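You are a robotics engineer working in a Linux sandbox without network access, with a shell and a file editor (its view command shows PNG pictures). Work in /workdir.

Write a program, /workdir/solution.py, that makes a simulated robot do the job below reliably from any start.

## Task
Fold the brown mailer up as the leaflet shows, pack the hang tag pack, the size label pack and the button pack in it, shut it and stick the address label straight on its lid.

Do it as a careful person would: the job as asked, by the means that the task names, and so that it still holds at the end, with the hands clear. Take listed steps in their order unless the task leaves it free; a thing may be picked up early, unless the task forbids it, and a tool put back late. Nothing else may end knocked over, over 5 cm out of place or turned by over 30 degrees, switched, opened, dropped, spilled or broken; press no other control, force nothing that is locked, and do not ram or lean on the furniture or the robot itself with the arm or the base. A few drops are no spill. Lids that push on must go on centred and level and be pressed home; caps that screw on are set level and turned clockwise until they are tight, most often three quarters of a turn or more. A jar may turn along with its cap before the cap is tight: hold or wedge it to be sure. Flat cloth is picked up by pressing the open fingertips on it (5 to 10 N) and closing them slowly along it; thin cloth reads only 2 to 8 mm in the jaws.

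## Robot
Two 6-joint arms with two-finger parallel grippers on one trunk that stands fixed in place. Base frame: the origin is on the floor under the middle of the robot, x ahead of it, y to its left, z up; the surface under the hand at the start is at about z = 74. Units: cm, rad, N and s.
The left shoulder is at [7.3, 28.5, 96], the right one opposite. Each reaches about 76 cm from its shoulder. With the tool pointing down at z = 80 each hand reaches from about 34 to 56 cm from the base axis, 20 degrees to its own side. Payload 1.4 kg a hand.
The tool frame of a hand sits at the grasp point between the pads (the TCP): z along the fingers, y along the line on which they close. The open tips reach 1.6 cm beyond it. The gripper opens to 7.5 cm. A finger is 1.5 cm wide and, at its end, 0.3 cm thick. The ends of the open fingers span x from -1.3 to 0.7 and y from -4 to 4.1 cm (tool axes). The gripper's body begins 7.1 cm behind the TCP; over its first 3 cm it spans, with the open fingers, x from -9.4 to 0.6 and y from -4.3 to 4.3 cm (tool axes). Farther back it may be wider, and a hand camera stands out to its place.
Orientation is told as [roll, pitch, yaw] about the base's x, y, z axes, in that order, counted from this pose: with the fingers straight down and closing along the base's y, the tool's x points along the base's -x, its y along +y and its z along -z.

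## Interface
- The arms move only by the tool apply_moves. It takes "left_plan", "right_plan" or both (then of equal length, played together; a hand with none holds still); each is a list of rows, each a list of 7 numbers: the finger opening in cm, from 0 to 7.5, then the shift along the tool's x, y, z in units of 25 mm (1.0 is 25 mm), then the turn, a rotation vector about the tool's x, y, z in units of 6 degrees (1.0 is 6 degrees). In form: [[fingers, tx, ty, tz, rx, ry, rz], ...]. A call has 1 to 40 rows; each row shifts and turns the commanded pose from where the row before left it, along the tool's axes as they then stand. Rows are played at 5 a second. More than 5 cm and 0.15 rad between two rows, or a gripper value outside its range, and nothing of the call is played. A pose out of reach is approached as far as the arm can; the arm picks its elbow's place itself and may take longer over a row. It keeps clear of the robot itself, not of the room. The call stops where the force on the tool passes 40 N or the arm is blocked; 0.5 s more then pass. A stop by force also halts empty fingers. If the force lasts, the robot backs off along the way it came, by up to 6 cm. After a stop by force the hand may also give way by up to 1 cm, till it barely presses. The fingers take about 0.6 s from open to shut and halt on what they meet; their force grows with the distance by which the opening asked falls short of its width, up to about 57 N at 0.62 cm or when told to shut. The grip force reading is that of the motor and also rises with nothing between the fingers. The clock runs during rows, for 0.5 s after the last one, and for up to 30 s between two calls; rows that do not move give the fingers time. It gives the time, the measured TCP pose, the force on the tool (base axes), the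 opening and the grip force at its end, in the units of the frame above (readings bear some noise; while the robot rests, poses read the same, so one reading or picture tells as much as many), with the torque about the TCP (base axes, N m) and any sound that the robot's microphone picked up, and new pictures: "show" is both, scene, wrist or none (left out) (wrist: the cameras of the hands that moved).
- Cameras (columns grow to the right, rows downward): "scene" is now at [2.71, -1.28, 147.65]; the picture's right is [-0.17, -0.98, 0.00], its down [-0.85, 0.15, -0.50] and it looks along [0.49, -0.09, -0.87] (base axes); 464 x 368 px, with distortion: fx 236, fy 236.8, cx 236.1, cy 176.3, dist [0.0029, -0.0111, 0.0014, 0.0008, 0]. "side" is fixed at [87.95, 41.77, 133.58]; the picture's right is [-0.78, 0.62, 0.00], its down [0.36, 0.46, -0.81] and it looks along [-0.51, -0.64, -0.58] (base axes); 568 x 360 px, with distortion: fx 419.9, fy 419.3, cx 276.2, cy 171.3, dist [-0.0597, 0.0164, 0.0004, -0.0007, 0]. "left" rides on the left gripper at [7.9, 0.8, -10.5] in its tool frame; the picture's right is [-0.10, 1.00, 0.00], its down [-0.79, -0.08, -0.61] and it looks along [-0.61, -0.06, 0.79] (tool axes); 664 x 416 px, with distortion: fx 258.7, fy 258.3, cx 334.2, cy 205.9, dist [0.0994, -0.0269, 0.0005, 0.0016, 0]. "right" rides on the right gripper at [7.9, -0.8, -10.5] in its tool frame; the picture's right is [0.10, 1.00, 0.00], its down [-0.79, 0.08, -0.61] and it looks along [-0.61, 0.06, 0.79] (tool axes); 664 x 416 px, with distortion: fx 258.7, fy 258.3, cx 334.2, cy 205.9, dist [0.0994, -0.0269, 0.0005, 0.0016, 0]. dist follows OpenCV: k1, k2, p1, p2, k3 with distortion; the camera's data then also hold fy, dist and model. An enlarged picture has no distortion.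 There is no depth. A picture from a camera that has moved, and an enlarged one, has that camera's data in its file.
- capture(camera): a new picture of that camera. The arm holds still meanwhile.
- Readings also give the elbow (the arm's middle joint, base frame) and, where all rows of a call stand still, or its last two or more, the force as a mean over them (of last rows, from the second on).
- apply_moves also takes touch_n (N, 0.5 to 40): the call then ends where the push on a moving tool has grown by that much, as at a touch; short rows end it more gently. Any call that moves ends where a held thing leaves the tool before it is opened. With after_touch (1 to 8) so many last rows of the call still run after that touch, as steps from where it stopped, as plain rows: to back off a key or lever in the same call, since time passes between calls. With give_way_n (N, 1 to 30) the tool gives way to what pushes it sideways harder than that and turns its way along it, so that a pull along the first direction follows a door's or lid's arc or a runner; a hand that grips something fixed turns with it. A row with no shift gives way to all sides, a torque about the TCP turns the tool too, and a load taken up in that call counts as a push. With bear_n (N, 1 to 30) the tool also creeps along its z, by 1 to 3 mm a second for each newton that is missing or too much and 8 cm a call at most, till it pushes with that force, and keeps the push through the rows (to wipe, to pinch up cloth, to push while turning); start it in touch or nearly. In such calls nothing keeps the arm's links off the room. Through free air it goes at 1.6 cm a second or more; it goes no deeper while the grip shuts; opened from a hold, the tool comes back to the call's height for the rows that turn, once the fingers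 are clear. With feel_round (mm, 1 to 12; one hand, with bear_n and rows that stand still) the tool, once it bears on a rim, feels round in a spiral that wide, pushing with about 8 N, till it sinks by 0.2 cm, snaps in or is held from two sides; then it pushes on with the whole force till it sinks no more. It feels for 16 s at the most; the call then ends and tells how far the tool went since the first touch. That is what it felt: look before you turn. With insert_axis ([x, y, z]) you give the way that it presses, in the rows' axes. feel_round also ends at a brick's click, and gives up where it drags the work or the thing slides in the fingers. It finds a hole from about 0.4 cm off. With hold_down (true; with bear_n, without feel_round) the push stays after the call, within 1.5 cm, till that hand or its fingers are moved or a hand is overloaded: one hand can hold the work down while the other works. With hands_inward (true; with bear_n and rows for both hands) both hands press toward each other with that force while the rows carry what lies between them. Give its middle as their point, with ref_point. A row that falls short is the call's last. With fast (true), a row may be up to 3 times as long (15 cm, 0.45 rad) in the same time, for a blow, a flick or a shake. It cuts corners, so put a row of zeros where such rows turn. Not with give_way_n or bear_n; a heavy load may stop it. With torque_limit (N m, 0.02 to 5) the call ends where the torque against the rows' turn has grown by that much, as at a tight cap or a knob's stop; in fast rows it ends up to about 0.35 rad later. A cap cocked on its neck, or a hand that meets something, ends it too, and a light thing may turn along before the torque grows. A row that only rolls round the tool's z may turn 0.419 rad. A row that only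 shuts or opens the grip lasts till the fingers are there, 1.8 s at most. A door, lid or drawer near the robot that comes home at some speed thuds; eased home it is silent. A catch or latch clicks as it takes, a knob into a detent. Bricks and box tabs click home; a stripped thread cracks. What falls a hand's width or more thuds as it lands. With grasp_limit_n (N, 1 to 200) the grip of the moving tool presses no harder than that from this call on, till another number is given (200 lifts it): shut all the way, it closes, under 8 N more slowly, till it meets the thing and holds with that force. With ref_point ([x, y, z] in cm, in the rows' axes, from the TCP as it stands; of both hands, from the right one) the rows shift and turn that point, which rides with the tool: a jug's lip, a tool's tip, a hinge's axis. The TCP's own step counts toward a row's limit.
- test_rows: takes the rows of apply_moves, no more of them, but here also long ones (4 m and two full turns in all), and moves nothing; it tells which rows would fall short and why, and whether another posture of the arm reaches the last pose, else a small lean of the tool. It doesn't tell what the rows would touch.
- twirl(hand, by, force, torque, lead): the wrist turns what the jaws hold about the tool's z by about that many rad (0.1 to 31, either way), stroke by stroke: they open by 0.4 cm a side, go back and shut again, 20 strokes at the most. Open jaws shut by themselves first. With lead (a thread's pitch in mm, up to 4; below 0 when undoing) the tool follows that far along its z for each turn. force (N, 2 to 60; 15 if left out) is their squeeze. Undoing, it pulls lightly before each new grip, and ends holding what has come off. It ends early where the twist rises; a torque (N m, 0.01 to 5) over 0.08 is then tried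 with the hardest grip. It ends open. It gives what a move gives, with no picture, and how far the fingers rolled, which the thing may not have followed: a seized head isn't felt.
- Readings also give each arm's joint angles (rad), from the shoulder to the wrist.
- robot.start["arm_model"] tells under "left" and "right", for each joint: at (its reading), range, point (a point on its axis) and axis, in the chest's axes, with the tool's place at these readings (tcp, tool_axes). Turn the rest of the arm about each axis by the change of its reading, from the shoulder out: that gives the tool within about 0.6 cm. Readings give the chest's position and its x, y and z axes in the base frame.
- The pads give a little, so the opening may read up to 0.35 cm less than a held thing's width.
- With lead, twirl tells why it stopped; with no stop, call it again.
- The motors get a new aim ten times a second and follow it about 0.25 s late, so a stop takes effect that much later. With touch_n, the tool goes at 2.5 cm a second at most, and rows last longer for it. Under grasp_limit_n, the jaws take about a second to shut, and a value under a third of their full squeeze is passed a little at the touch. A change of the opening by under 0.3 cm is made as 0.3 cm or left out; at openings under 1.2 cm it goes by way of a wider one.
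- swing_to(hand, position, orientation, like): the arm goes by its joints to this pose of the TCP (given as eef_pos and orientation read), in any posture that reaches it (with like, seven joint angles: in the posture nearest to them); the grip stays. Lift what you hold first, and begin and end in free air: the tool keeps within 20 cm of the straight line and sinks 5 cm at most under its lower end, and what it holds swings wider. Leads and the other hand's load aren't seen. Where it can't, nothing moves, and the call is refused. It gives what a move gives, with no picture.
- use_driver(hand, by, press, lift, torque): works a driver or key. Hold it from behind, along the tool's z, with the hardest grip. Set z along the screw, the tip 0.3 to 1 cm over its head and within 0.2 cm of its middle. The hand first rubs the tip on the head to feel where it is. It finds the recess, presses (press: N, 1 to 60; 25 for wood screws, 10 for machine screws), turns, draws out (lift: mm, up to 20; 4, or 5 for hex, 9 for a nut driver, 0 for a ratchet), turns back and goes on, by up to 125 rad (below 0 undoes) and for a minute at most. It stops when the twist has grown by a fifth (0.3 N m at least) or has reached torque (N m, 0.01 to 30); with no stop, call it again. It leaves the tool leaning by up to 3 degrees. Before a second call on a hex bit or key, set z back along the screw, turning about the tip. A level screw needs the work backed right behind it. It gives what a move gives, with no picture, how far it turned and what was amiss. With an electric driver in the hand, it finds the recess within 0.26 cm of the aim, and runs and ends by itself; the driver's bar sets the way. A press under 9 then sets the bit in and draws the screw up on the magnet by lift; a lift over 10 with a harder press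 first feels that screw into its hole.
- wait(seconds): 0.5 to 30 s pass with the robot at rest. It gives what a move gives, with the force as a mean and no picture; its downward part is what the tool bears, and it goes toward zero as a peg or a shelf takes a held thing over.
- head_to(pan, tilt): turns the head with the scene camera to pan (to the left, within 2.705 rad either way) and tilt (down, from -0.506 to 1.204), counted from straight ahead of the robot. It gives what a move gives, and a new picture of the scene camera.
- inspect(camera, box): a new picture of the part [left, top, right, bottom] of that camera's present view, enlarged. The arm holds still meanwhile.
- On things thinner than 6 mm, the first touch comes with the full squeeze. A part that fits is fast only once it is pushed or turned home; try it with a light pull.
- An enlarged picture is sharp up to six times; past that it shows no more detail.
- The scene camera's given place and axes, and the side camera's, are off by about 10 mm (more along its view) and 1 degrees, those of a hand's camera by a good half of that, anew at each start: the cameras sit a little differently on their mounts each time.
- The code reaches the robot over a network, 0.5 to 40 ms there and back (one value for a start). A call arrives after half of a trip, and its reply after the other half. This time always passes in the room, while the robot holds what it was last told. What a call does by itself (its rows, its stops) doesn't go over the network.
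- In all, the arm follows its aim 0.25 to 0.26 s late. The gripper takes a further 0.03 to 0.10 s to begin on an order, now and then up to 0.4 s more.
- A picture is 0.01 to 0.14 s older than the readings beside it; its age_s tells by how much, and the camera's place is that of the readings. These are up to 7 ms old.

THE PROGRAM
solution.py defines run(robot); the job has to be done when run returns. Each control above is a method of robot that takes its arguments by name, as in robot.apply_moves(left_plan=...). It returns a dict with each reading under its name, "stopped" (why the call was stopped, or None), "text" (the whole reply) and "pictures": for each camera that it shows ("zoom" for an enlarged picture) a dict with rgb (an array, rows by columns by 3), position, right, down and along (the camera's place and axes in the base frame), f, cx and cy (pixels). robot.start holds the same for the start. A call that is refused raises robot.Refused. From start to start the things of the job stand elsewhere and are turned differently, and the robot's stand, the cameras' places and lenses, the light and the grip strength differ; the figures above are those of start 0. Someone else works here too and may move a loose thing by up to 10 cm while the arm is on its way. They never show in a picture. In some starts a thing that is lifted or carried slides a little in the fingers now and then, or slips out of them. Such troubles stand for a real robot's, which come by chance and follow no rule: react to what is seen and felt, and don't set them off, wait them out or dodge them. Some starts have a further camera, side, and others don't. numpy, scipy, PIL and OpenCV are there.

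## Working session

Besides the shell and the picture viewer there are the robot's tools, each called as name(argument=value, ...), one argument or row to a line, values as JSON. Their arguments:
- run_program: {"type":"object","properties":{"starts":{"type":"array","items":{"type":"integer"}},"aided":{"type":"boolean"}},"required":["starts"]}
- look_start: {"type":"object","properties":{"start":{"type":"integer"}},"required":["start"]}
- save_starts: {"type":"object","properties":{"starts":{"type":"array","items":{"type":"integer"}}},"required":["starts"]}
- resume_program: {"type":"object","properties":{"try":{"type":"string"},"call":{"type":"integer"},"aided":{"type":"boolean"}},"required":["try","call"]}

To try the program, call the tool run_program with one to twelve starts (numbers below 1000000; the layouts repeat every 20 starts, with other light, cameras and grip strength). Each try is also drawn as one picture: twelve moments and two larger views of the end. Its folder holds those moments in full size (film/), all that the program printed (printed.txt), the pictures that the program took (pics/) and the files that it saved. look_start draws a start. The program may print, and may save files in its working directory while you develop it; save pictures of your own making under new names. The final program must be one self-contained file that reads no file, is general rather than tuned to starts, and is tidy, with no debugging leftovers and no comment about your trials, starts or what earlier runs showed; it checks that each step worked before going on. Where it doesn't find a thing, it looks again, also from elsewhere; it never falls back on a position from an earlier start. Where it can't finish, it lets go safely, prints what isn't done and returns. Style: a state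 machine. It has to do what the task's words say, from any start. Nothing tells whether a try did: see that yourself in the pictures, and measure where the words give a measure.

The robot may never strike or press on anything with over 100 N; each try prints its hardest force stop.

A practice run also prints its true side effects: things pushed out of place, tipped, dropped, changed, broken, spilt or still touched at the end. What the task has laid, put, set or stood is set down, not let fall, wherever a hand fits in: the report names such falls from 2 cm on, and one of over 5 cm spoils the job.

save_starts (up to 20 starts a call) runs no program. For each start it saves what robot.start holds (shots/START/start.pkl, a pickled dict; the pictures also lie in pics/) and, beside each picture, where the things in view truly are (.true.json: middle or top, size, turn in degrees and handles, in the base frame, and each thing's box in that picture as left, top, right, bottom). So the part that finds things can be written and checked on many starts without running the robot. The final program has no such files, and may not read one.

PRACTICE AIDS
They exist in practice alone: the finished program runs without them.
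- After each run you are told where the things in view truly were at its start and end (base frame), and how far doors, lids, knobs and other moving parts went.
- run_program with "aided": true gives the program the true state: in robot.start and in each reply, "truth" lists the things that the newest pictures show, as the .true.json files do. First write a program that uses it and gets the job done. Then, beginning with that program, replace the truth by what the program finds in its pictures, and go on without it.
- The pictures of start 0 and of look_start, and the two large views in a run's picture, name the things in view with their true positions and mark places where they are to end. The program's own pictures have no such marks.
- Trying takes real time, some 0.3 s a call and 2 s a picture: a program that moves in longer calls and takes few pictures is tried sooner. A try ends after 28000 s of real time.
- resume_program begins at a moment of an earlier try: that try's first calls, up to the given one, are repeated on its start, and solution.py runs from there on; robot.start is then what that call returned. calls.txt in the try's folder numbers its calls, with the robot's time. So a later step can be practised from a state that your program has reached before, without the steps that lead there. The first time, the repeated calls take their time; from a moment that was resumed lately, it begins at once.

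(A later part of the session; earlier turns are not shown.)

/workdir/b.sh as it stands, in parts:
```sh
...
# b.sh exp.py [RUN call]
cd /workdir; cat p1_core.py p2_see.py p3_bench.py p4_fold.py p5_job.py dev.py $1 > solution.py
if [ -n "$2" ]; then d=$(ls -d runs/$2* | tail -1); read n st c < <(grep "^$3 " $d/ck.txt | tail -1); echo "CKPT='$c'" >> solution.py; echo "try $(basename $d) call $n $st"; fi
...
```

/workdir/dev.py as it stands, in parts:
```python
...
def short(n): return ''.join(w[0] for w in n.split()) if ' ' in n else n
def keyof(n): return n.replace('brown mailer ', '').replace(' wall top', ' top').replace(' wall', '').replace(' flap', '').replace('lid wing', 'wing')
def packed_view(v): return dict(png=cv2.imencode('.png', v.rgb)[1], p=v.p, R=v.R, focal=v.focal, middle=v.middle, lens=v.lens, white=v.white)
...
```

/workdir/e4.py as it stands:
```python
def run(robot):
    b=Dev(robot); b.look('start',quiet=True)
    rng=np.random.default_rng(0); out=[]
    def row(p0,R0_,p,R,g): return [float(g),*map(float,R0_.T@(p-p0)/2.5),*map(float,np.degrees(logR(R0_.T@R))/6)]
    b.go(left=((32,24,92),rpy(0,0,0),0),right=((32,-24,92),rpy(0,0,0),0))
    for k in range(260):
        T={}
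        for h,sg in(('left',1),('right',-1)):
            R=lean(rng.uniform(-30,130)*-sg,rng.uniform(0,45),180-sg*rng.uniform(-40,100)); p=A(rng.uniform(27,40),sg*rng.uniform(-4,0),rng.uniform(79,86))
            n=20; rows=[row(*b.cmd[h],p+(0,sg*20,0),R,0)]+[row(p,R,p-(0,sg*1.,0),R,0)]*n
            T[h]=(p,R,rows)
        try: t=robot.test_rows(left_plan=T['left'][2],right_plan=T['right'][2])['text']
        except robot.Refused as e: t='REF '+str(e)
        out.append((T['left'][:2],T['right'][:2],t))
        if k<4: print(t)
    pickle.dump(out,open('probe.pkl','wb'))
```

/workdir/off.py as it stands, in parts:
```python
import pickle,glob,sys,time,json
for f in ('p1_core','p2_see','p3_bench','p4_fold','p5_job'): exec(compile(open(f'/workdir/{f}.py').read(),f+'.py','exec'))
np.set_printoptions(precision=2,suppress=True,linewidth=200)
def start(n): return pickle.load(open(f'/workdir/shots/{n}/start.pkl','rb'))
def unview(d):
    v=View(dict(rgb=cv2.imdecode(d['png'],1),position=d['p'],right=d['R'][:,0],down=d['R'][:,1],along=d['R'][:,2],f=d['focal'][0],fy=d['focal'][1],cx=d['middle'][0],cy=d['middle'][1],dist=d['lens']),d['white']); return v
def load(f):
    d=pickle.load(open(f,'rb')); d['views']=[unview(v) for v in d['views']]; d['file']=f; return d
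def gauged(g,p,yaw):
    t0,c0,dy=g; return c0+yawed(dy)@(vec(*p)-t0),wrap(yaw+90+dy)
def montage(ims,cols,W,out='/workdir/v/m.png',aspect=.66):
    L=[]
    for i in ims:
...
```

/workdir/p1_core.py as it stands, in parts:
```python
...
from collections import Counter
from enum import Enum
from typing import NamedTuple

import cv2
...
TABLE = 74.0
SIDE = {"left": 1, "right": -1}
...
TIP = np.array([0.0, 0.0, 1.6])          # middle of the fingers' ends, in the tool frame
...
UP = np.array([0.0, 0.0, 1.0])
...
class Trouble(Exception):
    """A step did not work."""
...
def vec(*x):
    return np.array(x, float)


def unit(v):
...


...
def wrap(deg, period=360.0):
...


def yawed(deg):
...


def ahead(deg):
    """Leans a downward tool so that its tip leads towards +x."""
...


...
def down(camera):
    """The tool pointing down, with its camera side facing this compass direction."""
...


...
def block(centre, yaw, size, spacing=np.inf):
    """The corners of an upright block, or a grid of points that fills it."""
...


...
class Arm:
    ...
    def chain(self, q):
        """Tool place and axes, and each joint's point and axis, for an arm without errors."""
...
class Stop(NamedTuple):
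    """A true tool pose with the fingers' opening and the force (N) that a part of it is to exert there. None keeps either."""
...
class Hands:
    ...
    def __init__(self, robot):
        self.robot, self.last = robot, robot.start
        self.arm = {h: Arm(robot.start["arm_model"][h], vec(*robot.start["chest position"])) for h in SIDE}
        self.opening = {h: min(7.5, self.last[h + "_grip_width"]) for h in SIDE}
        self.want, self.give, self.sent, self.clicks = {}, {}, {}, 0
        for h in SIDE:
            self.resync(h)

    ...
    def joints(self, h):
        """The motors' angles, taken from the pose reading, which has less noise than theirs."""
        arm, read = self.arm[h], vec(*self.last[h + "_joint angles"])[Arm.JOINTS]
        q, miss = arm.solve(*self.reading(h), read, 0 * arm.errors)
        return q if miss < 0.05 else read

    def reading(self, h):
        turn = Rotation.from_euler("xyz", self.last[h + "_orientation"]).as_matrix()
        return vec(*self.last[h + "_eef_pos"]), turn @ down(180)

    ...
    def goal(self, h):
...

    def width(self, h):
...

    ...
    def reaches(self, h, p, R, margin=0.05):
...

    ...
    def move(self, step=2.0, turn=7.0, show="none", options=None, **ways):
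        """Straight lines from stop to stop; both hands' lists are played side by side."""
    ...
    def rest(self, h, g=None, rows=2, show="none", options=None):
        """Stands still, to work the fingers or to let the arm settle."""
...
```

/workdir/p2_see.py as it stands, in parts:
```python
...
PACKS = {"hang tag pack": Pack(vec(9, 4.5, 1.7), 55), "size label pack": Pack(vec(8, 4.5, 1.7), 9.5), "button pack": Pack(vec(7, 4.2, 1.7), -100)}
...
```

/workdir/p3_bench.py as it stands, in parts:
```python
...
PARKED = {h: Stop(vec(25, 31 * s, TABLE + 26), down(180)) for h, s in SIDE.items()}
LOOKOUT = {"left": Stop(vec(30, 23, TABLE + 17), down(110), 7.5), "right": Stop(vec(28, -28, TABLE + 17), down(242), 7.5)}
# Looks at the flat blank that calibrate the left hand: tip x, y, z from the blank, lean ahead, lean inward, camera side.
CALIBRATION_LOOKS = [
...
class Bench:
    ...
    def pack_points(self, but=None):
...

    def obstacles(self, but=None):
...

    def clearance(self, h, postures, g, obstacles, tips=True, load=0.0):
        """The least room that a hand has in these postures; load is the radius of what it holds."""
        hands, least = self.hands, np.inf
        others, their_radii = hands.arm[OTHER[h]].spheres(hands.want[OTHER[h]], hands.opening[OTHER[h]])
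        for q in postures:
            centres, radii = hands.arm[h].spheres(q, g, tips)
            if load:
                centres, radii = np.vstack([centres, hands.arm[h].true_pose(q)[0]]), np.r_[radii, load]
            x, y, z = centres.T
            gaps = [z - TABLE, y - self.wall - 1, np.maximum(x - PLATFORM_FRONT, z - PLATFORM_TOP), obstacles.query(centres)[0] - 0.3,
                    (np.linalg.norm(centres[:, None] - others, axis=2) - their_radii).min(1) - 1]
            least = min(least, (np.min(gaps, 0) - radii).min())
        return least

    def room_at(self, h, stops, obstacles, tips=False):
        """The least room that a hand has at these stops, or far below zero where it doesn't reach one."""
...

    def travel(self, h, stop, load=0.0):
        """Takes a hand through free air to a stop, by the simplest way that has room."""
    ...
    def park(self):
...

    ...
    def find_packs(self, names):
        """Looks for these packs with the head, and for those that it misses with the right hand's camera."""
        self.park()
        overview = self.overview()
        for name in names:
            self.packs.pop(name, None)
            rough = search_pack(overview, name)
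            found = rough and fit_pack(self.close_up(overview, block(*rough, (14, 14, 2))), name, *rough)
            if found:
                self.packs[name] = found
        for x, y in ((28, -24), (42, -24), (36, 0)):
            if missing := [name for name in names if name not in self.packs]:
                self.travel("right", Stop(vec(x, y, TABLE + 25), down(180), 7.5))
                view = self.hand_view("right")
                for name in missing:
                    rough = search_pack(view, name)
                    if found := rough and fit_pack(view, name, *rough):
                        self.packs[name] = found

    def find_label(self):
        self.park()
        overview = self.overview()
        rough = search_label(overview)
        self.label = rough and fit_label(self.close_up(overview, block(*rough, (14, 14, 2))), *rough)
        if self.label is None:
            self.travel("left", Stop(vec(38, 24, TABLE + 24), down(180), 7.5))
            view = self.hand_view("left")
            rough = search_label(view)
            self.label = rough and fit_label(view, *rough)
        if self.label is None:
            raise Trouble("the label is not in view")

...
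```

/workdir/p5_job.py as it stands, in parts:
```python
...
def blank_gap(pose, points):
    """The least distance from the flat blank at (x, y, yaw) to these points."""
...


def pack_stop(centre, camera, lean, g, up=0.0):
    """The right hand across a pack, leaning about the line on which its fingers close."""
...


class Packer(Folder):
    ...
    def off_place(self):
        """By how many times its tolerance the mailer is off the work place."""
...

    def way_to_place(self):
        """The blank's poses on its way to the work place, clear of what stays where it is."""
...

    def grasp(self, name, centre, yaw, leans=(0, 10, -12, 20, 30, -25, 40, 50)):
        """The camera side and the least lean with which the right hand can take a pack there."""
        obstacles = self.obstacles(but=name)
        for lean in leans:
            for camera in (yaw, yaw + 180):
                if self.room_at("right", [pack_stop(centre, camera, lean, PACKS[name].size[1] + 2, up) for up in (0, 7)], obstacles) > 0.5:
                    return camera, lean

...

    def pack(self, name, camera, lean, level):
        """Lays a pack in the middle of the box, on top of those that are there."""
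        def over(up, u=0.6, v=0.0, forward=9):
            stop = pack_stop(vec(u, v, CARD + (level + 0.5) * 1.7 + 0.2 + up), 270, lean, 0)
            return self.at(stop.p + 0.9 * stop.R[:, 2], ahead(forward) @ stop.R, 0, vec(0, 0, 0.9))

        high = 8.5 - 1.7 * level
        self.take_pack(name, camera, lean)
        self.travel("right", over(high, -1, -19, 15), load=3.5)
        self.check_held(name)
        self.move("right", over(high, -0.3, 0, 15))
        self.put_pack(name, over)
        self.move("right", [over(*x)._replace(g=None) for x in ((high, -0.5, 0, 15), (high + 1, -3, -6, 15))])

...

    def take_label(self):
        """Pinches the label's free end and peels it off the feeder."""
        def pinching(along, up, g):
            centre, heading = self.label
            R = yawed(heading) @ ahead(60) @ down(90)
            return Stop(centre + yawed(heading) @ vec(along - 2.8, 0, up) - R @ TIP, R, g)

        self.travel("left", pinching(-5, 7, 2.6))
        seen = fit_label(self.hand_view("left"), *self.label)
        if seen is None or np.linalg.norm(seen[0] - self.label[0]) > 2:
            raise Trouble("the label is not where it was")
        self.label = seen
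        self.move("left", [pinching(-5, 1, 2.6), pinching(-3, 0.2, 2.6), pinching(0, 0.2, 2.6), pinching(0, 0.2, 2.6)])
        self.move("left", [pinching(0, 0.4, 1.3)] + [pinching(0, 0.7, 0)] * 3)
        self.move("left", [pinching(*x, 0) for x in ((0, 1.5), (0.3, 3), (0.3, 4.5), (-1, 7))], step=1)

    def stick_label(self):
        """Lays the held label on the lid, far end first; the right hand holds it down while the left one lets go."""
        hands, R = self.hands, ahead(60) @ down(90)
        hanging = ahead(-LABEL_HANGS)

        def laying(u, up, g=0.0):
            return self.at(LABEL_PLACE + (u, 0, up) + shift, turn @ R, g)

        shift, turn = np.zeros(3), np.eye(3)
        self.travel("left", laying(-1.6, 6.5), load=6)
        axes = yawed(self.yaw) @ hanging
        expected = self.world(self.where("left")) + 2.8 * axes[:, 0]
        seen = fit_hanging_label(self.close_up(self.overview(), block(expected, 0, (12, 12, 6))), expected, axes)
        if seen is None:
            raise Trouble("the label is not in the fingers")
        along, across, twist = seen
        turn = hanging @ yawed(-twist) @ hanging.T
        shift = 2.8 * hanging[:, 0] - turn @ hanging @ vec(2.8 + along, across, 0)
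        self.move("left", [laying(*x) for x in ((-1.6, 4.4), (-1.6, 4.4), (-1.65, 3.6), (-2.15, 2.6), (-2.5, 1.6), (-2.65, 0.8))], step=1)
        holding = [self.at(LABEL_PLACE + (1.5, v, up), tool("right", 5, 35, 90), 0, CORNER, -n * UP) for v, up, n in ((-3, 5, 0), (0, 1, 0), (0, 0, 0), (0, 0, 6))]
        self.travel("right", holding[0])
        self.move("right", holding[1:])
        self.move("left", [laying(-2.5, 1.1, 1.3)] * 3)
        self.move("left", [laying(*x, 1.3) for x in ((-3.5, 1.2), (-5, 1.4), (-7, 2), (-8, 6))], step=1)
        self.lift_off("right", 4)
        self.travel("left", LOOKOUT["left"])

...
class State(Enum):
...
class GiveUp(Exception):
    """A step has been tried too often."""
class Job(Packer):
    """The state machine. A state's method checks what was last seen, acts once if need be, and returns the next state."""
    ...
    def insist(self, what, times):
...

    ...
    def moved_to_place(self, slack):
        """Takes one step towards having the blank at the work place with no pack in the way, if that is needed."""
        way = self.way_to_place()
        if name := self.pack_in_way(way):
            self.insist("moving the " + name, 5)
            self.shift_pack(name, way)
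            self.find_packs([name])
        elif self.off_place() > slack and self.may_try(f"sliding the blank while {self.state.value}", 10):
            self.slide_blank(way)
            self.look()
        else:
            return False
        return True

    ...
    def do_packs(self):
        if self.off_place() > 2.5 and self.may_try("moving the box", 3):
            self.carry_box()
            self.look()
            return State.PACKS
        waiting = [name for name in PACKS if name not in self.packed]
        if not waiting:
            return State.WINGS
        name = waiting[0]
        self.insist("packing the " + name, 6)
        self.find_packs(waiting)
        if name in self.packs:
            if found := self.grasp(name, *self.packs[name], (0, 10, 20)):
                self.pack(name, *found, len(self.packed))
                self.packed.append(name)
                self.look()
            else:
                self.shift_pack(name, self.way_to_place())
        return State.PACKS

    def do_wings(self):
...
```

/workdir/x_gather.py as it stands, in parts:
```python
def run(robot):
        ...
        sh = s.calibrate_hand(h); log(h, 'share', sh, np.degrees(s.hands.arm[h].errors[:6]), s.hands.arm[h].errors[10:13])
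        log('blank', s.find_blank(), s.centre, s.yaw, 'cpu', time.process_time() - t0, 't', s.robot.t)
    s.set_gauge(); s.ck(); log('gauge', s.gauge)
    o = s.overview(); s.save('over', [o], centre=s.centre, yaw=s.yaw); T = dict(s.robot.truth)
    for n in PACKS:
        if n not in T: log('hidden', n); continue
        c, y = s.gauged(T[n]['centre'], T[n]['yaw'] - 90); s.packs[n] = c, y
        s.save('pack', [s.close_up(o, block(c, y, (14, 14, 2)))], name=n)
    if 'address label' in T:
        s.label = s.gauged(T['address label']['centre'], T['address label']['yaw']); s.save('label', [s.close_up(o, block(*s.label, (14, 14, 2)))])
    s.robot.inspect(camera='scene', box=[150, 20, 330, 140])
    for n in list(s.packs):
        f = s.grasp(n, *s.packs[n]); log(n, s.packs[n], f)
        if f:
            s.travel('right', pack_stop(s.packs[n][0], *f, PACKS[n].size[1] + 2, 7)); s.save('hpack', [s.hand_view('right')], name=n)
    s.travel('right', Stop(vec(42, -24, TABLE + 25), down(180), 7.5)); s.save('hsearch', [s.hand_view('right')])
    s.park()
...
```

View /workdir/v/m.png

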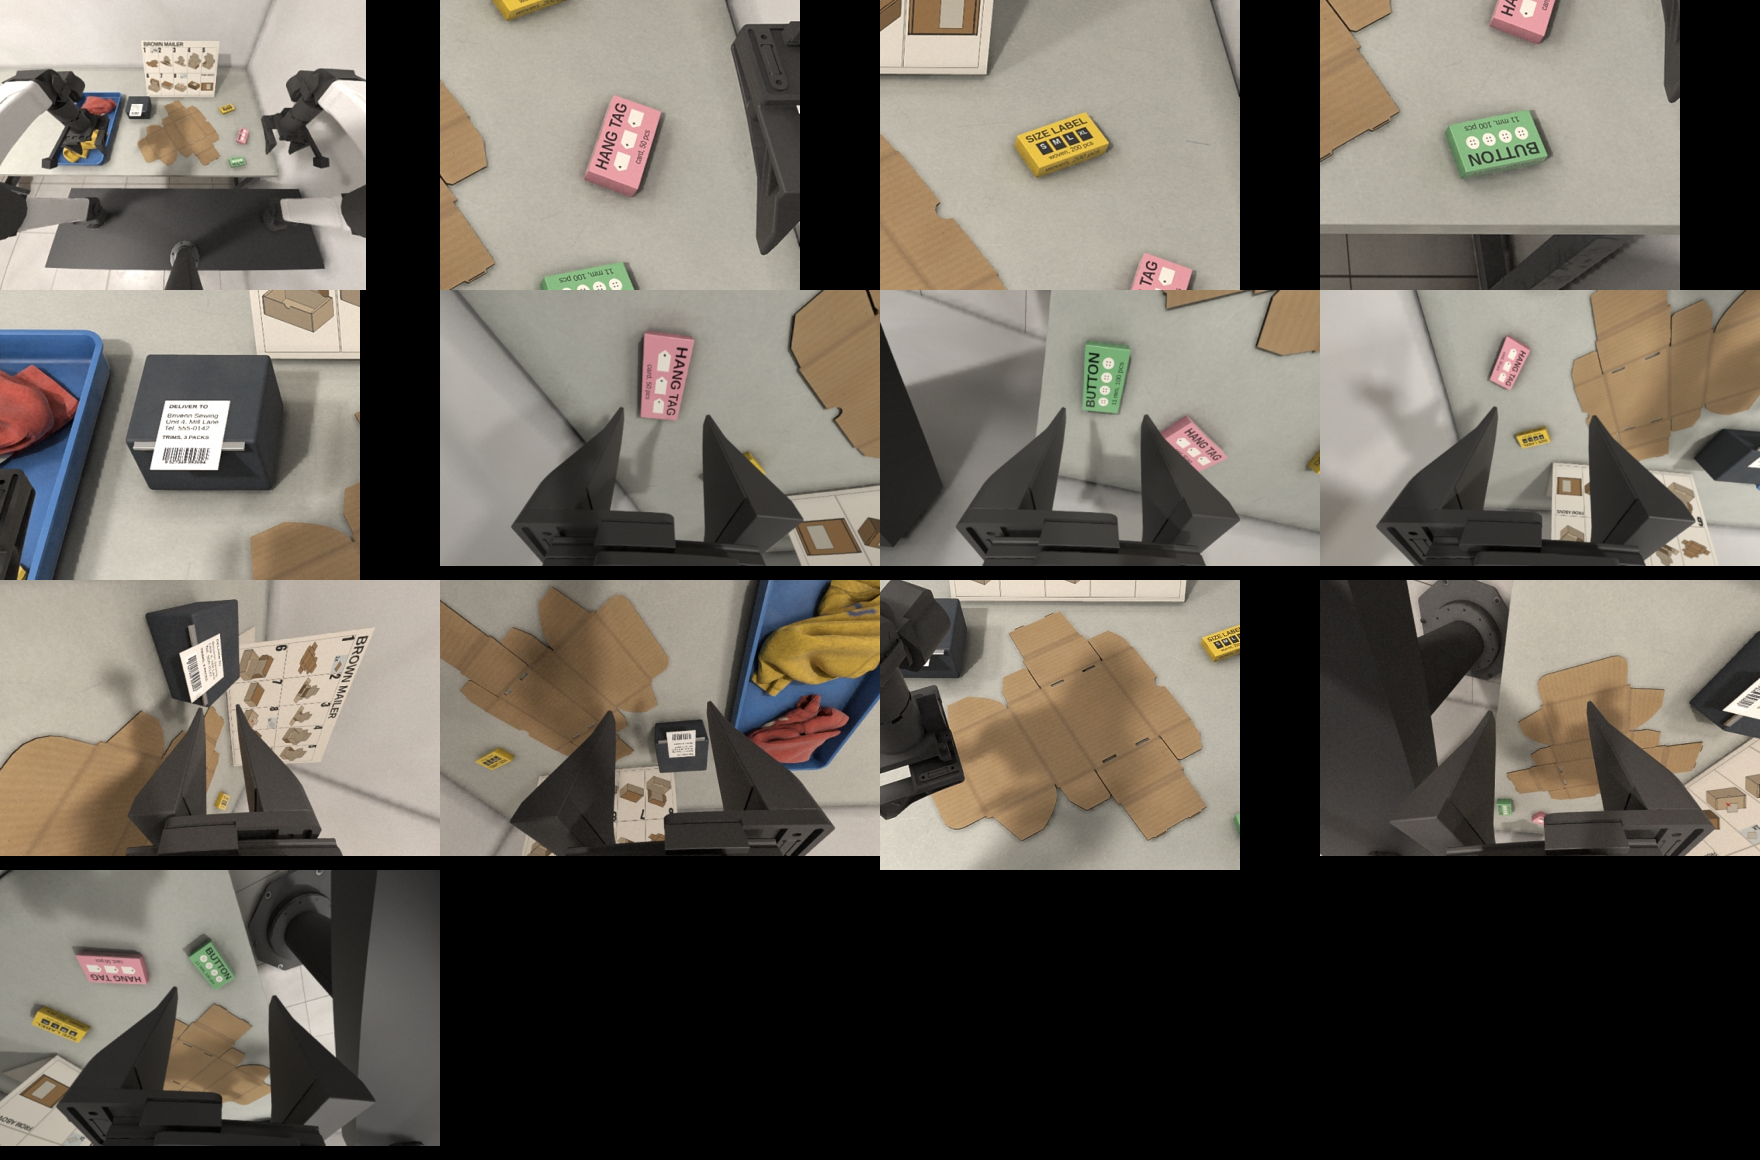

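```bash
cd /workdir; python3 - <<'E'
s=open('p3_bench.py').read()
s=s.replace('''LOOKOUT = {"left": Stop(vec(30, 23, TABLE + 17), down(110), 7.5), "right": Stop(vec(28, -28, TABLE + 17), down(242), 7.5)}
''','''LOOKOUT = {h: Stop(vec(29, 20 * s - 4, TABLE + 24), yawed(-58 * s) @ ahead(28) @ down(180), 7.5) for h, s in SIDE.items()}
''')
s=s.replace('''        for x, y in ((28, -24), (42, -24), (36, 0)):
            if missing := [name for name in names if name not in self.packs]:
                self.travel("right", Stop(vec(x, y, TABLE + 25), down(180), 7.5))
''','''        for x, y, lean in ((27, -28, 0), (36, -24, 25), (30, -6, 15)):
            if missing := [name for name in names if name not in self.packs]:
                self.travel("right", Stop(vec(x, y, TABLE + 24), ahead(lean) @ down(180), 7.5))
''')
s=s.replace('Stop(vec(38, 24, TABLE + 24), down(180), 7.5)','Stop(vec(38, 24, TABLE + 22), ahead(20) @ down(180), 7.5)')
open('p3_bench.py','w').write(s)
E
cat > bounds.py <<'E'
BOUNDS={(36.6,-10.0):(24,75,-56),(36.6,4.3):(18,75,-46),(25.5,-2.3):(15,63,-44),(34.1,-11.2):(17,68,-48),(38.0,-3.7):(25.5,77,-44),(33.2,3.2):(19,70,-43),(42.5,4.9):(25,77,-44),(44.1,2.3):(26.5,81,-43),(39.3,2.0):(24,77,-44),(39.2,0.7):(21,74,-42),(38.8,2.1):(29.5,77,-44),(51.0,-2.3):(25,78,-43),(43.3,2.2):(20,74,-45),(26.7,4.0):(15,66,-44),(41.5,-3.3):(29.5,85,-44),(31.3,-1.1):(17,68,-45),(38.9,0.1):(24.5,70,-45),(25.3,1.1):(15,68,-44),(33.7,3.9):(21,71,-45),(34.7,-0.9):(21,71,-45)}
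E
cat > dry.py <<'E'
from off import *
from bounds import BOUNDS
import traceback
class Fake:
    class Refused(Exception): pass
    def __init__(s,n): s.start=start(n); s.n=0; s.rows=0; s.held=None
    def reply(s):
        H=s.job.hands; r=dict(s.start); r.update(text='click click',stopped=None)
        for h in SIDE:
            p,R=H.arm[h].chain(H.want[h])[:2]
            r[h+'_eef_pos']=p; r[h+'_orientation']=Rotation.from_matrix(R@down(180).T).as_euler('xyz'); r[h+'_joint angles']=np.insert(H.want[h],2,0); r[h+'_grip_width']=max(H.opening[h],s.held or 0)
        s.n+=1; return r
    def apply_moves(s,**k): s.rows+=len(k.get('left_plan') or k['right_plan']); return s.reply()
    def swing_to(s,**k): return s.reply()
class Dry(Job):
    def __init__(s,n):
        r=Fake(n); r.job=s; Job.__init__(s,r); T={}
        for f in glob.glob(f'shots/{n}/pics/*.true.json'): T.update({t['name']:t for t in json.load(open(f))['things']})
        t=T['brown mailer']; s.centre=vec(*t['centre'][:2],74); s.yaw=t['yaw']+90
        s.packs={k:(vec(*T[k]['centre']),T[k]['yaw']) for k in PACKS}; s.label=vec(*T['address label']['centre']),T['address label']['yaw']+90
        f,l,w=BOUNDS[tuple(t['centre'][:2])]; s.table_front,s.wall,s.leaflet=f,w,np.linspace((l,-25,0),(l,25,0),40); s.state=State.PLACE; s.notes=[]
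        sol=s.hands.solve
        def solve(h,p,R,seed):
            q,miss=s.hands.arm[h].solve(p,R,seed)
            if miss>0.15: s.note(f'miss {h} {miss:.1f}',1)
            return sol(h,p,R,seed)
        s.hands.solve=solve
        play=s.hands.play
        def pl(tracks,*a):
            for h,t in tracks.items():
                j=max(np.abs(b[0]-a_[0]).max() for a_,b in zip(t,t[1:]))
                if j>0.6 and sys._getframe(1).f_code.co_name=='move': s.note(f'jump {h} {j:.1f}',1)
            return play(tracks,*a)
        s.hands.play=pl
        sw=s.hands.swing
        def swing(h,route,g):
            st=s.hands.want[h]; legs=[np.linspace(a,b,12)[1:] for a,b in zip([st]+route,route)]
            c=s.clearance(h,np.vstack(legs),g,s.obstacles()); c0=s.clearance(h,[st],g,s.obstacles()); c1=s.clearance(h,route[-1:],g,s.obstacles())
            if c<0.3: s.note(f'tight {h} {c:.1f} (start {c0:.1f} end {c1:.1f})',1)
            return sw(h,route,g)
        s.hands.swing=swing
    def note(s,t,k=0):
        names=[f.name for f in traceback.extract_stack() if f.filename[:2] in('p4','p5') and f.name not in('run',)]
        t='/'.join(names[1:3] or names)+' '+t
        if not s.notes or s.notes[-1][:len(t)-4]!=t[:-4]: s.notes.append(t)
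    def look(s,*c):
        for h in SIDE: s.travel(h,LOOKOUT[h])
    def find_packs(s,n): s.park()
    def find_label(s): s.park()
    def hand_view(s,h): pass
    def overview(s): pass
    def close_up(s,*a): pass
    def check_held(s,n): pass
    def slide_blank(s,way): s.note(f'slide {way[0]} -> {way[-1]}'); Job.slide_blank(s,way)
    def shift_pack(s,n,way): Job.shift_pack(s,n,way); s.note(f'shift {n} -> {s.packs[n][0]}')
    def draw_pack_in(s,n): Job.draw_pack_in(s,n); c,y=s.packs[n]; s.packs[n]=c-9*unit((c-vec(7.3,-28.5,0))*(1,1,0)),y; s.note('drawn')
    def recover(s): raise GiveUp('trouble')
import off
off.fit_pack=lambda v,n,c,y:(c,y); off.fit_label=lambda v,c,y:(c,y); off.fit_hanging_label=lambda *a:(0,0,0)
for n in map(int,sys.argv[1:]):
    t=time.process_time(); j=Dry(n); j.run(); print('==',n,j.state.name,j.centre,'calls',j.robot.n,'rows',j.robot.rows,'cpu %.0f'%(time.process_time()-t))
    for k,v in Counter(j.notes).items(): print('    ',v,k)
E
python3 dry.py 9
```

```text
== 9 DONE [36. -4. 74.] calls 373 rows 2002 cpu 7
     1 moved_to_place shift size label pack -> [ 55.5 -23.5  74.8]
     1 moved_to_place shift button pack -> [ 30.  -32.5  74.8]
     1 moved_to_place slide [39.2  0.7  6. ] -> [36. -4.  0.]
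     1 crease_outer_wall/press_on tight right -0.2 (start 3.8 end -0.2)
     1 do_outer_walls tight right 0.2 (start 0.1 end 3.8)
     1 hold_back_up tight right 0.1 (start -0.1 end 5.2)
     1 do_side_walls tight right 0.2 (start -1.4 end 3.8)
     1 do_lid tight left -2.4 (start -2.3 end 3.2)
```

```bash
cd /workdir; (python3 dry.py 0 1 2 3 4 5 6 7 8 > v/a.txt 2>&1 &  python3 dry.py 10 11 12 13 14 15 16 17 18 19 > v/b.txt 2>&1; wait); cat v/a.txt v/b.txt | grep -v "crease_outer_wall/press_on tight\|do_outer_walls tight\|hold_back_up tight\|do_side_walls tight\|do_lid tight" | sed 's/moved_to_place//; s/  */ /g' | cut -c1-170
```

```text
== 0 DONE [35.5 -4.5 74. ] calls 373 rows 2004 cpu 6
 1 shift size label pack -> [ 52.5 -33.5 74.8]
 1 shift button pack -> [ 39. -39.5 74.8]
 1 slide [ 36.6 -10. -10. ] -> [35.5 -4.5 0. ]
== 1 DONE [36. -4. 74.] calls 361 rows 1969 cpu 7
 1 shift hang tag pack -> [ 51. -26. 74.8]
 1 slide [36.6 4.3 3. ] -> [36. -4. 0.]
While packing the packs: the right hand does not reach [ 29. -35.5 76.3]
Gave up trouble. Not done: packing the packs; folding the lid's wings; shutting the lid; sticking the label on
== 2 PACKS [33. -4. 74.] calls 253 rows 1368 cpu 6
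 1 slide [25.5 -2.3 -6. ] -> [33. -4. 0.]
 1 pack/take_pack tight right 0.2 (start 5.8 end 1.9)
 1 shift_pack/draw_pack_in tight right -3.1 (start 7.2 end -3.1)
 1 shift_pack/draw_pack_in miss right 0.5
While sticking the label on: the left hand does not reach [34.7 25.7 87.3]
Gave up trouble. Not done: sticking the label on
== 3 LABEL [36. -4.5 74. ] calls 357 rows 1851 cpu 7
 1 slide [ 34.1 -11.2 8. ] -> [36. -4.5 0. ]
 1 do_packs shift hang tag pack -> [ 38. -40. 74.8]
 1 do_packs shift button pack -> [ 23. -32.5 74.8]
 1 take_label miss left 1.0
== 4 DONE [36. -4. 74.] calls 385 rows 2074 cpu 7
 1 shift button pack -> [ 36. -33. 74.8]
 1 slide [ 38. -3.7 -37. ] -> [36. -4. 0.]
 1 slide [36. -4. -3.7] -> [36. -4. 0.]
 1 do_packs shift size label pack -> [ 55.5 -28.5 74.8]
== 5 DONE [36. -4. 74.] calls 385 rows 2035 cpu 7
 1 shift hang tag pack -> [ 56.5 -24.5 74.8]
 1 shift size label pack -> [ 44.5 -32. 74.8]
 1 shift button pack -> [ 25. -29. 74.8]
 1 slide [ 33.2 3.2 -15. ] -> [36. -4. 0.]
== 6 DONE [36. -4. 74.] calls 383 rows 2125 cpu 8
 1 shift hang tag pack -> [ 53.5 -25.5 74.8]
 1 /shift_pack drawn
 1 shift size label pack -> [ 55.47 -19.04 74.8 ]
 1 shift size label pack -> [ 53.5 -33. 74.8]
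 1 slide [42.5 4.9 -1. ] -> [36. -4. 0.]
 1 shift_pack/draw_pack_in tight right 0.1 (start 7.2 end 0.1)
 1 shift_pack drawn
 1 do_packs shift button pack -> [ 34.16 -35.14 74.8 ]
While putting the blank in its place: there is no free place for the button pack
Gave up trouble. Not done: putting the blank in its place; folding the back ears; raising the front wall; creasing the inner walls; folding the front ears; creasing the o
== 7 PLACE [44.1 2.3 74. ] calls 26 rows 121 cpu 1
 1 /shift_pack drawn
 1 shift size label pack -> [ 50.71 -19.02 74.8 ]
 1 shift size label pack -> [ 40. -33.5 74.8]
== 8 DONE [36. -4. 74.] calls 373 rows 2021 cpu 7
 1 shift size label pack -> [ 55.5 -24. 74.8]
 1 slide [39.3 2. 7. ] -> [36. -4. 0.]
 1 do_packs shift button pack -> [ 55.5 -24. 74.8]
While putting the blank in its place: there is no free place for the hang tag pack
Gave up trouble. Not done: putting the blank in its place; folding the back ears; raising the front wall; creasing the inner walls; folding the front ears; creasing the o
== 10 PLACE [38.8 2.1 74. ] calls 4 rows 18 cpu 1
== 11 DONE [36. -4. 74.] calls 415 rows 2290 cpu 10
 1 shift hang tag pack -> [ 47.5 -32. 74.8]
 1 shift button pack -> [ 31. -33.5 74.8]
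 1 slide [ 51. -2.3 120. ] -> [36. -4. 0.]
 1 slide [36. -4. 85.16] -> [36. -4. 0.]
 1 slide [36. -4. 50.32] -> [36. -4. 0.]
 1 slide [36. -4. 15.48] -> [36. -4. 0.]
 1 shift_pack drawn
 1 do_packs shift size label pack -> [ 55.82 -25.21 74.8 ]
== 12 DONE [36. -4. 74.] calls 385 rows 2099 cpu 8
 1 shift hang tag pack -> [ 50. -26.5 74.8]
 1 shift size label pack -> [ 56. -32.5 74.8]
 1 shift button pack -> [ 30.5 -32.5 74.8]
 1 slide [43.3 2.2 -5. ] -> [36. -4. 0.]
== 13 DONE [36. -4. 74.] calls 385 rows 2048 cpu 7
 1 shift hang tag pack -> [ 29. -33. 74.8]
 1 shift size label pack -> [ 53. -24. 74.8]
 1 shift button pack -> [ 45.5 -30. 74.8]
 1 slide [26.7 4. -5. ] -> [36. -4. 0.]
== 14 DONE [36.5 -4. 74. ] calls 359 rows 1963 cpu 6
 1 slide [41.5 -3.3 11. ] -> [36.5 -4. 0. ]
 1 do_packs shift size label pack -> [ 56.5 -24. 74.8]
== 15 DONE [36. -4. 74.] calls 366 rows 2033 cpu 7
 1 shift hang tag pack -> [ 41. -32.5 74.8]
 1 slide [31.3 -1.1 -4. ] -> [36. -4. 0.]
 1 shift_pack drawn
 1 do_packs shift button pack -> [ 47.58 -33.82 74.8 ]
== 16 DONE [36. -4. 74.] calls 373 rows 2016 cpu 7
 1 shift hang tag pack -> [ 56. -26.5 74.8]
 1 shift button pack -> [ 36.5 -32.5 74.8]
 1 slide [38.9 0.1 16. ] -> [36. -4. 0.]
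== 17 DONE [36. -4. 74.] calls 378 rows 2033 cpu 7
 1 shift hang tag pack -> [ 56. -24. 74.8]
 1 shift button pack -> [ 36.5 -33. 74.8]
 1 slide [25.3 1.1 1. ] -> [36. -4. 0.]
 1 shift_pack/draw_pack_in tight right 0.3 (start 7.2 end 0.3)
 1 shift_pack drawn
 1 do_packs shift size label pack -> [ 37.21 -35.07 74.8 ]
== 18 DONE [36. -4. 74.] calls 373 rows 2035 cpu 7
 1 shift size label pack -> [ 52.5 -23.5 74.8]
 1 slide [33.7 3.9 -7. ] -> [36. -4. 0.]
 1 do_packs shift button pack -> [ 36. -37. 74.8]
== 19 DONE [36. -4. 74.] calls 361 rows 1977 cpu 6
 1 shift button pack -> [ 55.5 -23.5 74.8]
 1 slide [34.7 -0.9 20. ] -> [36. -4. 0.]
```

```bash
cd /workdir; python3 - <<'E'
s=open('p5_job.py').read()
a=s.index('    def grasp(self'); b=s.index('    def pack(self, name')
s=s[:a]+'''    def grasp(self, name, centre, yaw, leans=(0, 10, -12, 20, 30, -25, 40, 50), skews=(0, 18, -18)):
        """The camera side and the least lean with which the right hand can take a pack there."""
        obstacles = self.obstacles(but=name)
        for lean, skew, camera in product(leans, skews, (yaw, yaw + 180)):
            g = PACKS[name].size[1] + (3 if skew else 2)
            if self.room_at("right", [pack_stop(centre, camera + skew, lean, g, up) for up in (0, 6)], obstacles, True) > -0.3:
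                return camera + skew, lean

    @staticmethod
    def in_way(name, place, way, spare=0.0):
        """Whether a pack would be touched by the sliding blank, or be too near it at the end for the fingers."""
        points = block(*place, PACKS[name].size, 1.5)
        return blank_gap(way[-1], points) < 2.4 + spare or any(blank_gap(pose, points) < 1 + spare for pose in way)

    def free_spot(self, name, lean, way):
        """A place beside the blank's way where a pack can be put down with this lean and taken again upright."""
        size, others, (_, _, z) = PACKS[name].size, cKDTree(self.pack_points(but=name)), self.packs[name][0]
        spots = [(vec(x, y, z), yaw) for x in np.arange(max(25, self.table_front + 5.5), 57, 1.0)
                 for y in np.arange(max(-40, self.wall + 6), -18, 1.0) for yaw in (180, 225, 135, 270)]
        corners = vec((28, -34), (54, -34), (54, -22))
        for place in sorted(spots, key=lambda spot: np.linalg.norm(spot[0][:2] - corners, axis=1).min() + 3 * (spot[1] != 180)):
            room = block(*place, size + (0, 3, 0), 1.5)
            if room[:, 1].min() < self.wall + 1 or others.query(room)[0].min() < 1 or self.in_way(name, place, way, 0.8):
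                continue
            if (put := self.grasp(name, *place, [lean], [0])) and self.grasp(name, *place, (0, 10)):
                return place[0], put[0]

    def take_pack(self, name, camera, lean):
        """Looks again from above the pack, and lifts it if it is still there."""
        hands, (centre, yaw) = self.hands, self.packs[name]
        g = PACKS[name].size[1] + (3 if abs(wrap(camera - yaw, 180)) > 5 else 2)
        self.travel("right", pack_stop(centre, camera, lean, g, 6))
        seen = fit_pack(self.hand_view("right"), name, centre, yaw)
        if seen is None or np.linalg.norm(seen[0] - centre) > 2:
            raise Trouble(f"the {name} is not where it was")
        centre, camera = seen[0], camera + wrap(seen[1] - yaw, 180)
        self.move("right", [pack_stop(centre, camera, lean, g, up) for up in (2.5, 0)])
        hands.rest("right", 0, rows=3, options=dict(grasp_limit_n=15))
        self.move("right", pack_stop(centre, camera, lean, 0, 4))
        del self.packs[name]
        self.check_held(name)

    def check_held(self, name):
        if abs(self.hands.width("right") - PACKS[name].size[1]) > 0.7:
            raise Trouble(f"the {name} is not in the fingers")

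    def put_pack(self, name, stop_at):
        """Sets the held pack down; stop_at gives the hand's stop at a height over its place."""
        hands = self.hands
        self.move("right", [stop_at(1.5), stop_at(0), stop_at(0)._replace(push=-3 * UP)])
        self.check_held(name)
        hands.rest("right", PACKS[name].size[1] + 0.8, options=dict(grasp_limit_n=200))
        self.move("right", [stop_at(0.3)._replace(g=None), stop_at(3)._replace(g=None)])

    def shift_pack(self, name, way):
        """Brings a pack towards where it is out of the way and easy to reach; false if there is no such place."""
        found = self.grasp(name, *self.packs[name])
        spot = found and self.free_spot(name, found[1], way)
        if not spot:
            return not self.grasp(name, *self.packs[name], (0, 10, -12, 20)) and self.draw_pack_in(name)
        if np.linalg.norm(spot[0] - self.packs[name][0]) < 1.2 and abs(wrap(spot[1] - found[0], 180)) < 10:
            return False
        self.take_pack(name, *found)
        self.travel("right", pack_stop(*spot, found[1], 0, 4), load=3.5)
        self.put_pack(name, lambda up: pack_stop(*spot, found[1], 0, up))
        self.packs[name] = spot
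        return True

    def draw_pack_in(self, name):
        """Hooks the fingertips behind a pack that cannot be grasped and draws it into the open; false if there is no room."""
        (centre, yaw), obstacles, options = self.packs[name], self.obstacles(but=name), []
        off = centre - vec(42, -26, 0)
        for turn, lean, camera in product((0, 30, -30, 70, -70), (45, 25, 60, 0), (180, 270, 90, 0)):
            axes = yawed(np.degrees(np.arctan2(off[1], off[0])) + turn)
            behind = ((block(centre, yaw, PACKS[name].size) - centre) @ axes[:, 0]).max() + 1.5 + lean / 50
            R, g = axes @ ahead(lean) @ down(camera), 0 if camera % 180 else 3
            stops = [Stop(vec(*centre[:2], TABLE + up) + (behind - back) * axes[:, 0] - R @ TIP, R, g)
                     for back, up in ((1, 6), (0, 2.5), (0, 1), (5, 1), (9.5, 1), (8.5, 1.3), (9.5, 6))]
            swept = np.vstack([block(centre - back * axes[:, 0], yaw, PACKS[name].size, 1.5) for back in (3, 7)])
            room = min(self.room_at("right", stops[::2], obstacles), obstacles.query(swept)[0].min(), swept[:, 1].min() - self.wall)
            options.append((min(room, 1) - abs(turn) / 100 - 0.2 * (g == 0), stops))
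        room, stops = max(options, key=lambda option: option[0])
        if room > -1:
            self.travel("right", stops[0])
            self.move("right", stops[1:], step=1.2)
        return room > -1

'''+s[b:]
a=s.index('    def take_label'); b=s.index('    def stick_label')
s=s[:a]+'''    def take_label(self):
        """Pinches the label's free end and peels it off the feeder."""
        def pinching(along, up, g, lean):
            centre, heading = self.label
            R = yawed(heading) @ ahead(lean) @ down(90)
            return Stop(centre + yawed(heading) @ vec(along - 2.8, 0, up) - R @ TIP, R, g)

        lean = next((a for a in (60, 55, 50) if all(self.hands.reaches("left", *pinching(-4, up, 0, a)[:2]) for up in (0, 6))), 45)
        self.travel("left", pinching(-3, 7, 2.6, lean - 15))
        seen = fit_label(self.hand_view("left"), *self.label)
        if seen is None or np.linalg.norm(seen[0] - self.label[0]) > 2:
            raise Trouble("the label is not where it was")
        self.label = seen
        self.move("left", [pinching(*x, 2.6, lean) for x in ((-4, 3), (-4, 0.6), (-2.5, 0.2), (0, 0.2), (0, 0.2))])
        self.move("left", [pinching(0, 0.4, 1.3, lean)] + [pinching(0, 0.7, 0, lean)] * 3)
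        self.move("left", [pinching(*x, 0, lean) for x in ((0, 1.5), (0.3, 3), (0.3, 4.5), (-1, 7))], step=1)

'''+s[b:]
a=s.index('        way = self.way_to_place()\n        if name :='); b=s.index('        elif self.off_place() > slack')
s=s[:a]+'''        way = self.way_to_place()
        if blocking := [name for name, place in self.packs.items() if self.in_way(name, place, way)]:
            self.insist("moving packs out of the way", 12)
            if not any(self.shift_pack(name, way) for name in sorted(self.packs, key=lambda name: name not in blocking)):
                raise Trouble(f"there is no free place for the {blocking[0]}")
            self.find_packs(PACKS)
'''+s[b:]
s=s.replace('''            if found := self.grasp(name, *self.packs[name], (0, 10, 20)):''','''            if found := self.grasp(name, *self.packs[name], (0, 10, -12, 20)):''')
s=s.replace('''            else:
                self.shift_pack(name, self.way_to_place())
''','''            else:
                self.shift_pack(name, self.way_to_place()[-1:])
''')
open('p5_job.py','w').write(s)
s=open('p1_core.py').read()
s=s.replace('from enum import Enum\n','from enum import Enum\nfrom itertools import product\n')
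open('p1_core.py','w').write(s)
s=open('dry.py').read()
s=s.replace("Job.shift_pack(s,n,way); s.note(f'shift {n} -> {s.packs[n][0]}')","r=Job.shift_pack(s,n,way); s.note(f'shift {n[:4]} {r} {s.packs[n][0][:2].round()}'); return r")
a=s.index('    def draw_pack_in'); b=s.index('    def recover')
s=s[:a]+'''    def draw_pack_in(s,n):
        r=Job.draw_pack_in(s,n); c,y=s.packs[n]
        if r: d=(s.hands.goal('right')[0]+s.hands.goal('right')[1]@TIP-c)*(1,1,0); s.packs[n]=c+7*unit(d),y; s.note('drawn')
        return r
'''+s[b:]
s=s.replace("T={}\n","T={}; seed=n; n%=20\n").replace("r=Fake(n)","r=Fake(n%20)")
s=s.replace("        sol=s.hands.solve\n","""        if seed>=20:
            rg=np.random.default_rng(seed); s.packs={}
            for k in PACKS:
                while True:
                    c=vec(rg.uniform(max(22,f+5),min(l-4,70)),rg.uniform(w+6.5,-13),74.8); y=rg.uniform(-180,180)
                    if blank_gap(vec(*s.centre[:2],s.yaw),block(c,y,PACKS[k].size,1.5))>1.5 and all(np.linalg.norm(c-o[0])>10.5 for o in s.packs.values()): break
                s.packs[k]=c,y
            s.first=dict(s.packs)
        sol=s.hands.solve
""")
s=s.replace("    for k,v in Counter(j.notes).items(): print('    ',v,k)","""    if j.state.name!='DONE': print(getattr(j,'first',''),j.packs,j.wall,j.table_front)
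    print('    ','; '.join(k.replace('moved_to_place ','') for k in Counter(j.notes) if not any(w in k for w in ('crease_outer_wall/press_on tight','do_outer_walls tight','hold_back_up tight','do_side_walls tight','do_lid tight','slide ['))))""")
open('dry.py','w').write(s)
E
(python3 dry.py 0 1 2 3 4 5 6 7 8 9 > v/a.txt 2>&1 &  python3 dry.py 10 11 12 13 14 15 16 17 18 19 > v/b.txt 2>&1; wait); cat v/a.txt v/b.txt | sed 's/  */ /g' | cut -c1-330
```

```text
== 0 DONE [35.5 -4.5 74. ] calls 347 rows 1904 cpu 5
 
== 1 DONE [36. -4. 74.] calls 361 rows 1959 cpu 6
 moved_to_place/<genexpr> shift hang True [ 29. -34.]; pack/take_pack tight right 0.1 (start 7.3 end 0.1)
== 2 DONE [33. -4. 74.] calls 347 rows 1926 cpu 6
 pack/take_pack tight right 0.2 (start 5.8 end 1.9); pack/take_pack tight right 0.0 (start 6.0 end 0.0); stick_label tight left -1.8 (start -1.5 end 10.2)
== 3 DONE [36. -4.5 74. ] calls 359 rows 1932 cpu 6
 shift_pack/take_pack tight right -0.3 (start 9.8 end -0.3); do_packs shift hang True [ 33. -34.]
== 4 DONE [36. -4. 74.] calls 371 rows 2017 cpu 7
 pack/take_pack tight right -0.3 (start 5.3 end -0.3); do_packs shift size True [ 54. -34.]
== 5 DONE [36. -4. 74.] calls 385 rows 2053 cpu 6
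 moved_to_place/<genexpr> shift hang True [ 28. -34.]; moved_to_place/<genexpr> shift size True [ 53. -34.]; moved_to_place/<genexpr> shift butt True [ 53. -23.]
== 6 DONE [36. -4. 74.] calls 390 rows 2126 cpu 10
 moved_to_place/<genexpr> shift hang True [ 54. -34.]; moved_to_place/<genexpr> drawn; moved_to_place/<genexpr> shift size True [ 58. -20.]; moved_to_place/<genexpr> shift size True [ 54. -23.]; shift_pack/take_pack tight right -0.1 (start 6.0 end -0.1); do_packs shift butt True [ 54. -34.]
== 7 DONE [36. -4. 74.] calls 373 rows 2021 cpu 6
 moved_to_place/<genexpr> shift size True [ 32. -34.]; moved_to_place/<genexpr> shift butt True [ 45. -36.]; pack/take_pack tight right 0.0 (start 5.0 end 0.0)
== 8 DONE [36. -4. 74.] calls 359 rows 1980 cpu 7
 pack/take_pack tight right 0.0 (start 5.8 end 0.0); do_packs shift butt True [ 54. -34.]
== 9 DONE [36. -4. 74.] calls 373 rows 2020 cpu 5
 moved_to_place/<genexpr> shift size True [ 28. -34.]; moved_to_place/<genexpr> shift butt True [ 54. -23.]; pack/take_pack tight right 0.1 (start 3.8 end 0.1)
== 10 DONE [36.5 -4. 74. ] calls 373 rows 2016 cpu 5
 moved_to_place/<genexpr> shift hang True [ 53. -23.]; moved_to_place/<genexpr> shift butt True [ 35. -34.]; pack/take_pack tight right -0.0 (start 5.3 end -0.0)
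== 11 DONE [36. -4. 74.] calls 422 rows 2271 cpu 10
 moved_to_place/<genexpr> shift hang True [ 54. -34.]; moved_to_place/<genexpr> shift butt True [ 30. -34.]; do_packs shift size True [ 54. -34.]
== 12 DONE [36. -4. 74.] calls 373 rows 2035 cpu 7
 moved_to_place/<genexpr> shift size True [ 54. -36.]; moved_to_place/<genexpr> shift butt True [ 28. -34.]
== 13 DONE [36. -4. 74.] calls 385 rows 2053 cpu 6
 moved_to_place/<genexpr> shift hang True [ 28. -34.]; moved_to_place/<genexpr> shift size True [ 53. -34.]; moved_to_place/<genexpr> shift butt True [ 53. -23.]
== 14 DONE [36.5 -4. 74. ] calls 359 rows 1965 cpu 7
 do_packs shift size True [ 54. -23.]; pack/take_pack tight right -0.3 (start 5.5 end -0.3)
== 15 DONE [36. -4. 74.] calls 361 rows 1980 cpu 6
 moved_to_place/<genexpr> shift hang True [ 28. -34.]; pack/take_pack tight right 0.2 (start 7.0 end 0.2)
== 16 DONE [36. -4. 74.] calls 373 rows 2003 cpu 7
 moved_to_place/<genexpr> shift hang True [ 55. -24.]; moved_to_place/<genexpr> shift butt True [ 30. -34.]; pack/take_pack tight right -0.4 (start 6.8 end -0.0)
== 17 DONE [36. -4. 74.] calls 373 rows 1990 cpu 6
 moved_to_place/<genexpr> shift hang True [ 54. -23.]; moved_to_place/<genexpr> shift butt True [ 28. -34.]; pack/take_pack tight right 0.1 (start 5.8 end 0.1)
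== 18 DONE [36. -4. 74.] calls 361 rows 1971 cpu 6
 moved_to_place/<genexpr> shift size True [ 28. -34.]; pack/take_pack tight right -0.0 (start 6.5 end -0.0)
== 19 DONE [36. -4. 74.] calls 361 rows 1985 cpu 6
 moved_to_place/<genexpr> shift butt True [ 28. -34.]
```

```bash
cd /workdir; python3 - <<'E'
s=open('p5_job.py').read()
s=s.replace("for up in (0, 6)], obstacles, True) > -0.3:","for up in (0, 6)], obstacles, True) > 0.3:")
open('p5_job.py','w').write(s)
s=open('p3_bench.py').read()
s=s.replace("gaps = [z - TABLE, y","gaps = [z - TABLE + 0.5, y")
open('p3_bench.py','w').write(s)
E
(python3 dry.py $(seq 0 9) $(seq 20 39) > v/a.txt 2>&1 &  python3 dry.py $(seq 10 19) $(seq 40 59) > v/b.txt 2>&1; wait); cat v/a.txt v/b.txt | sed 's/  */ /g; s/moved_to_place.<genexpr>//g; s/np.float64//g; s/array//g' | grep -v "DONE" | grep -i "gave\|while\|==\|{\|drawn\|miss\|jump\|error" | cut -c1-420; grep -c DONE v/a.txt v/b.txt
```

```text
  shift hang True [ 54. -34.];  drawn;  shift size True [ 58. -20.];  shift size True [ 54. -23.]; do_packs shift butt True [ 54. -34.]
 shift_pack drawn; do_packs shift hang True [ 59. -33.]; do_packs shift hang True [ 52. -30.]; do_packs shift size True [ 54. -34.]; do_packs shift butt True [ 54. -34.]
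  drawn;  shift hang True [ 58. -19.];  shift hang True [ 54. -34.]; do_packs shift size True [ 54. -34.]
  shift butt True [ 54. -34.]; shift_pack drawn; do_packs shift hang True [ 60. -32.]; do_packs shift hang True [ 53. -30.]
 do_packs shift size True [ 54. -34.]; shift_pack/draw_pack_in tight right -0.2 (start 7.2 end -0.2); shift_pack drawn; do_packs shift butt True [ 62. -34.]
  shift hang True [ 53. -34.]; shift_pack drawn; do_packs shift size True [ 57. -33.]
  shift hang True [ 54. -23.]; shift_pack drawn; do_packs shift size True [ 62. -30.]
  shift size True [ 32. -34.]; shift_pack drawn; do_packs shift hang True [ 62. -25.]; do_packs shift hang True [ 56. -22.]
  shift size True [ 54. -23.]; shift_pack drawn; do_packs shift hang True [ 53. -32.]; do_packs shift butt True [ 54. -34.]
 shift_pack drawn; do_packs shift size True [ 57. -25.]
v/a.txt:30
v/b.txt:30
```

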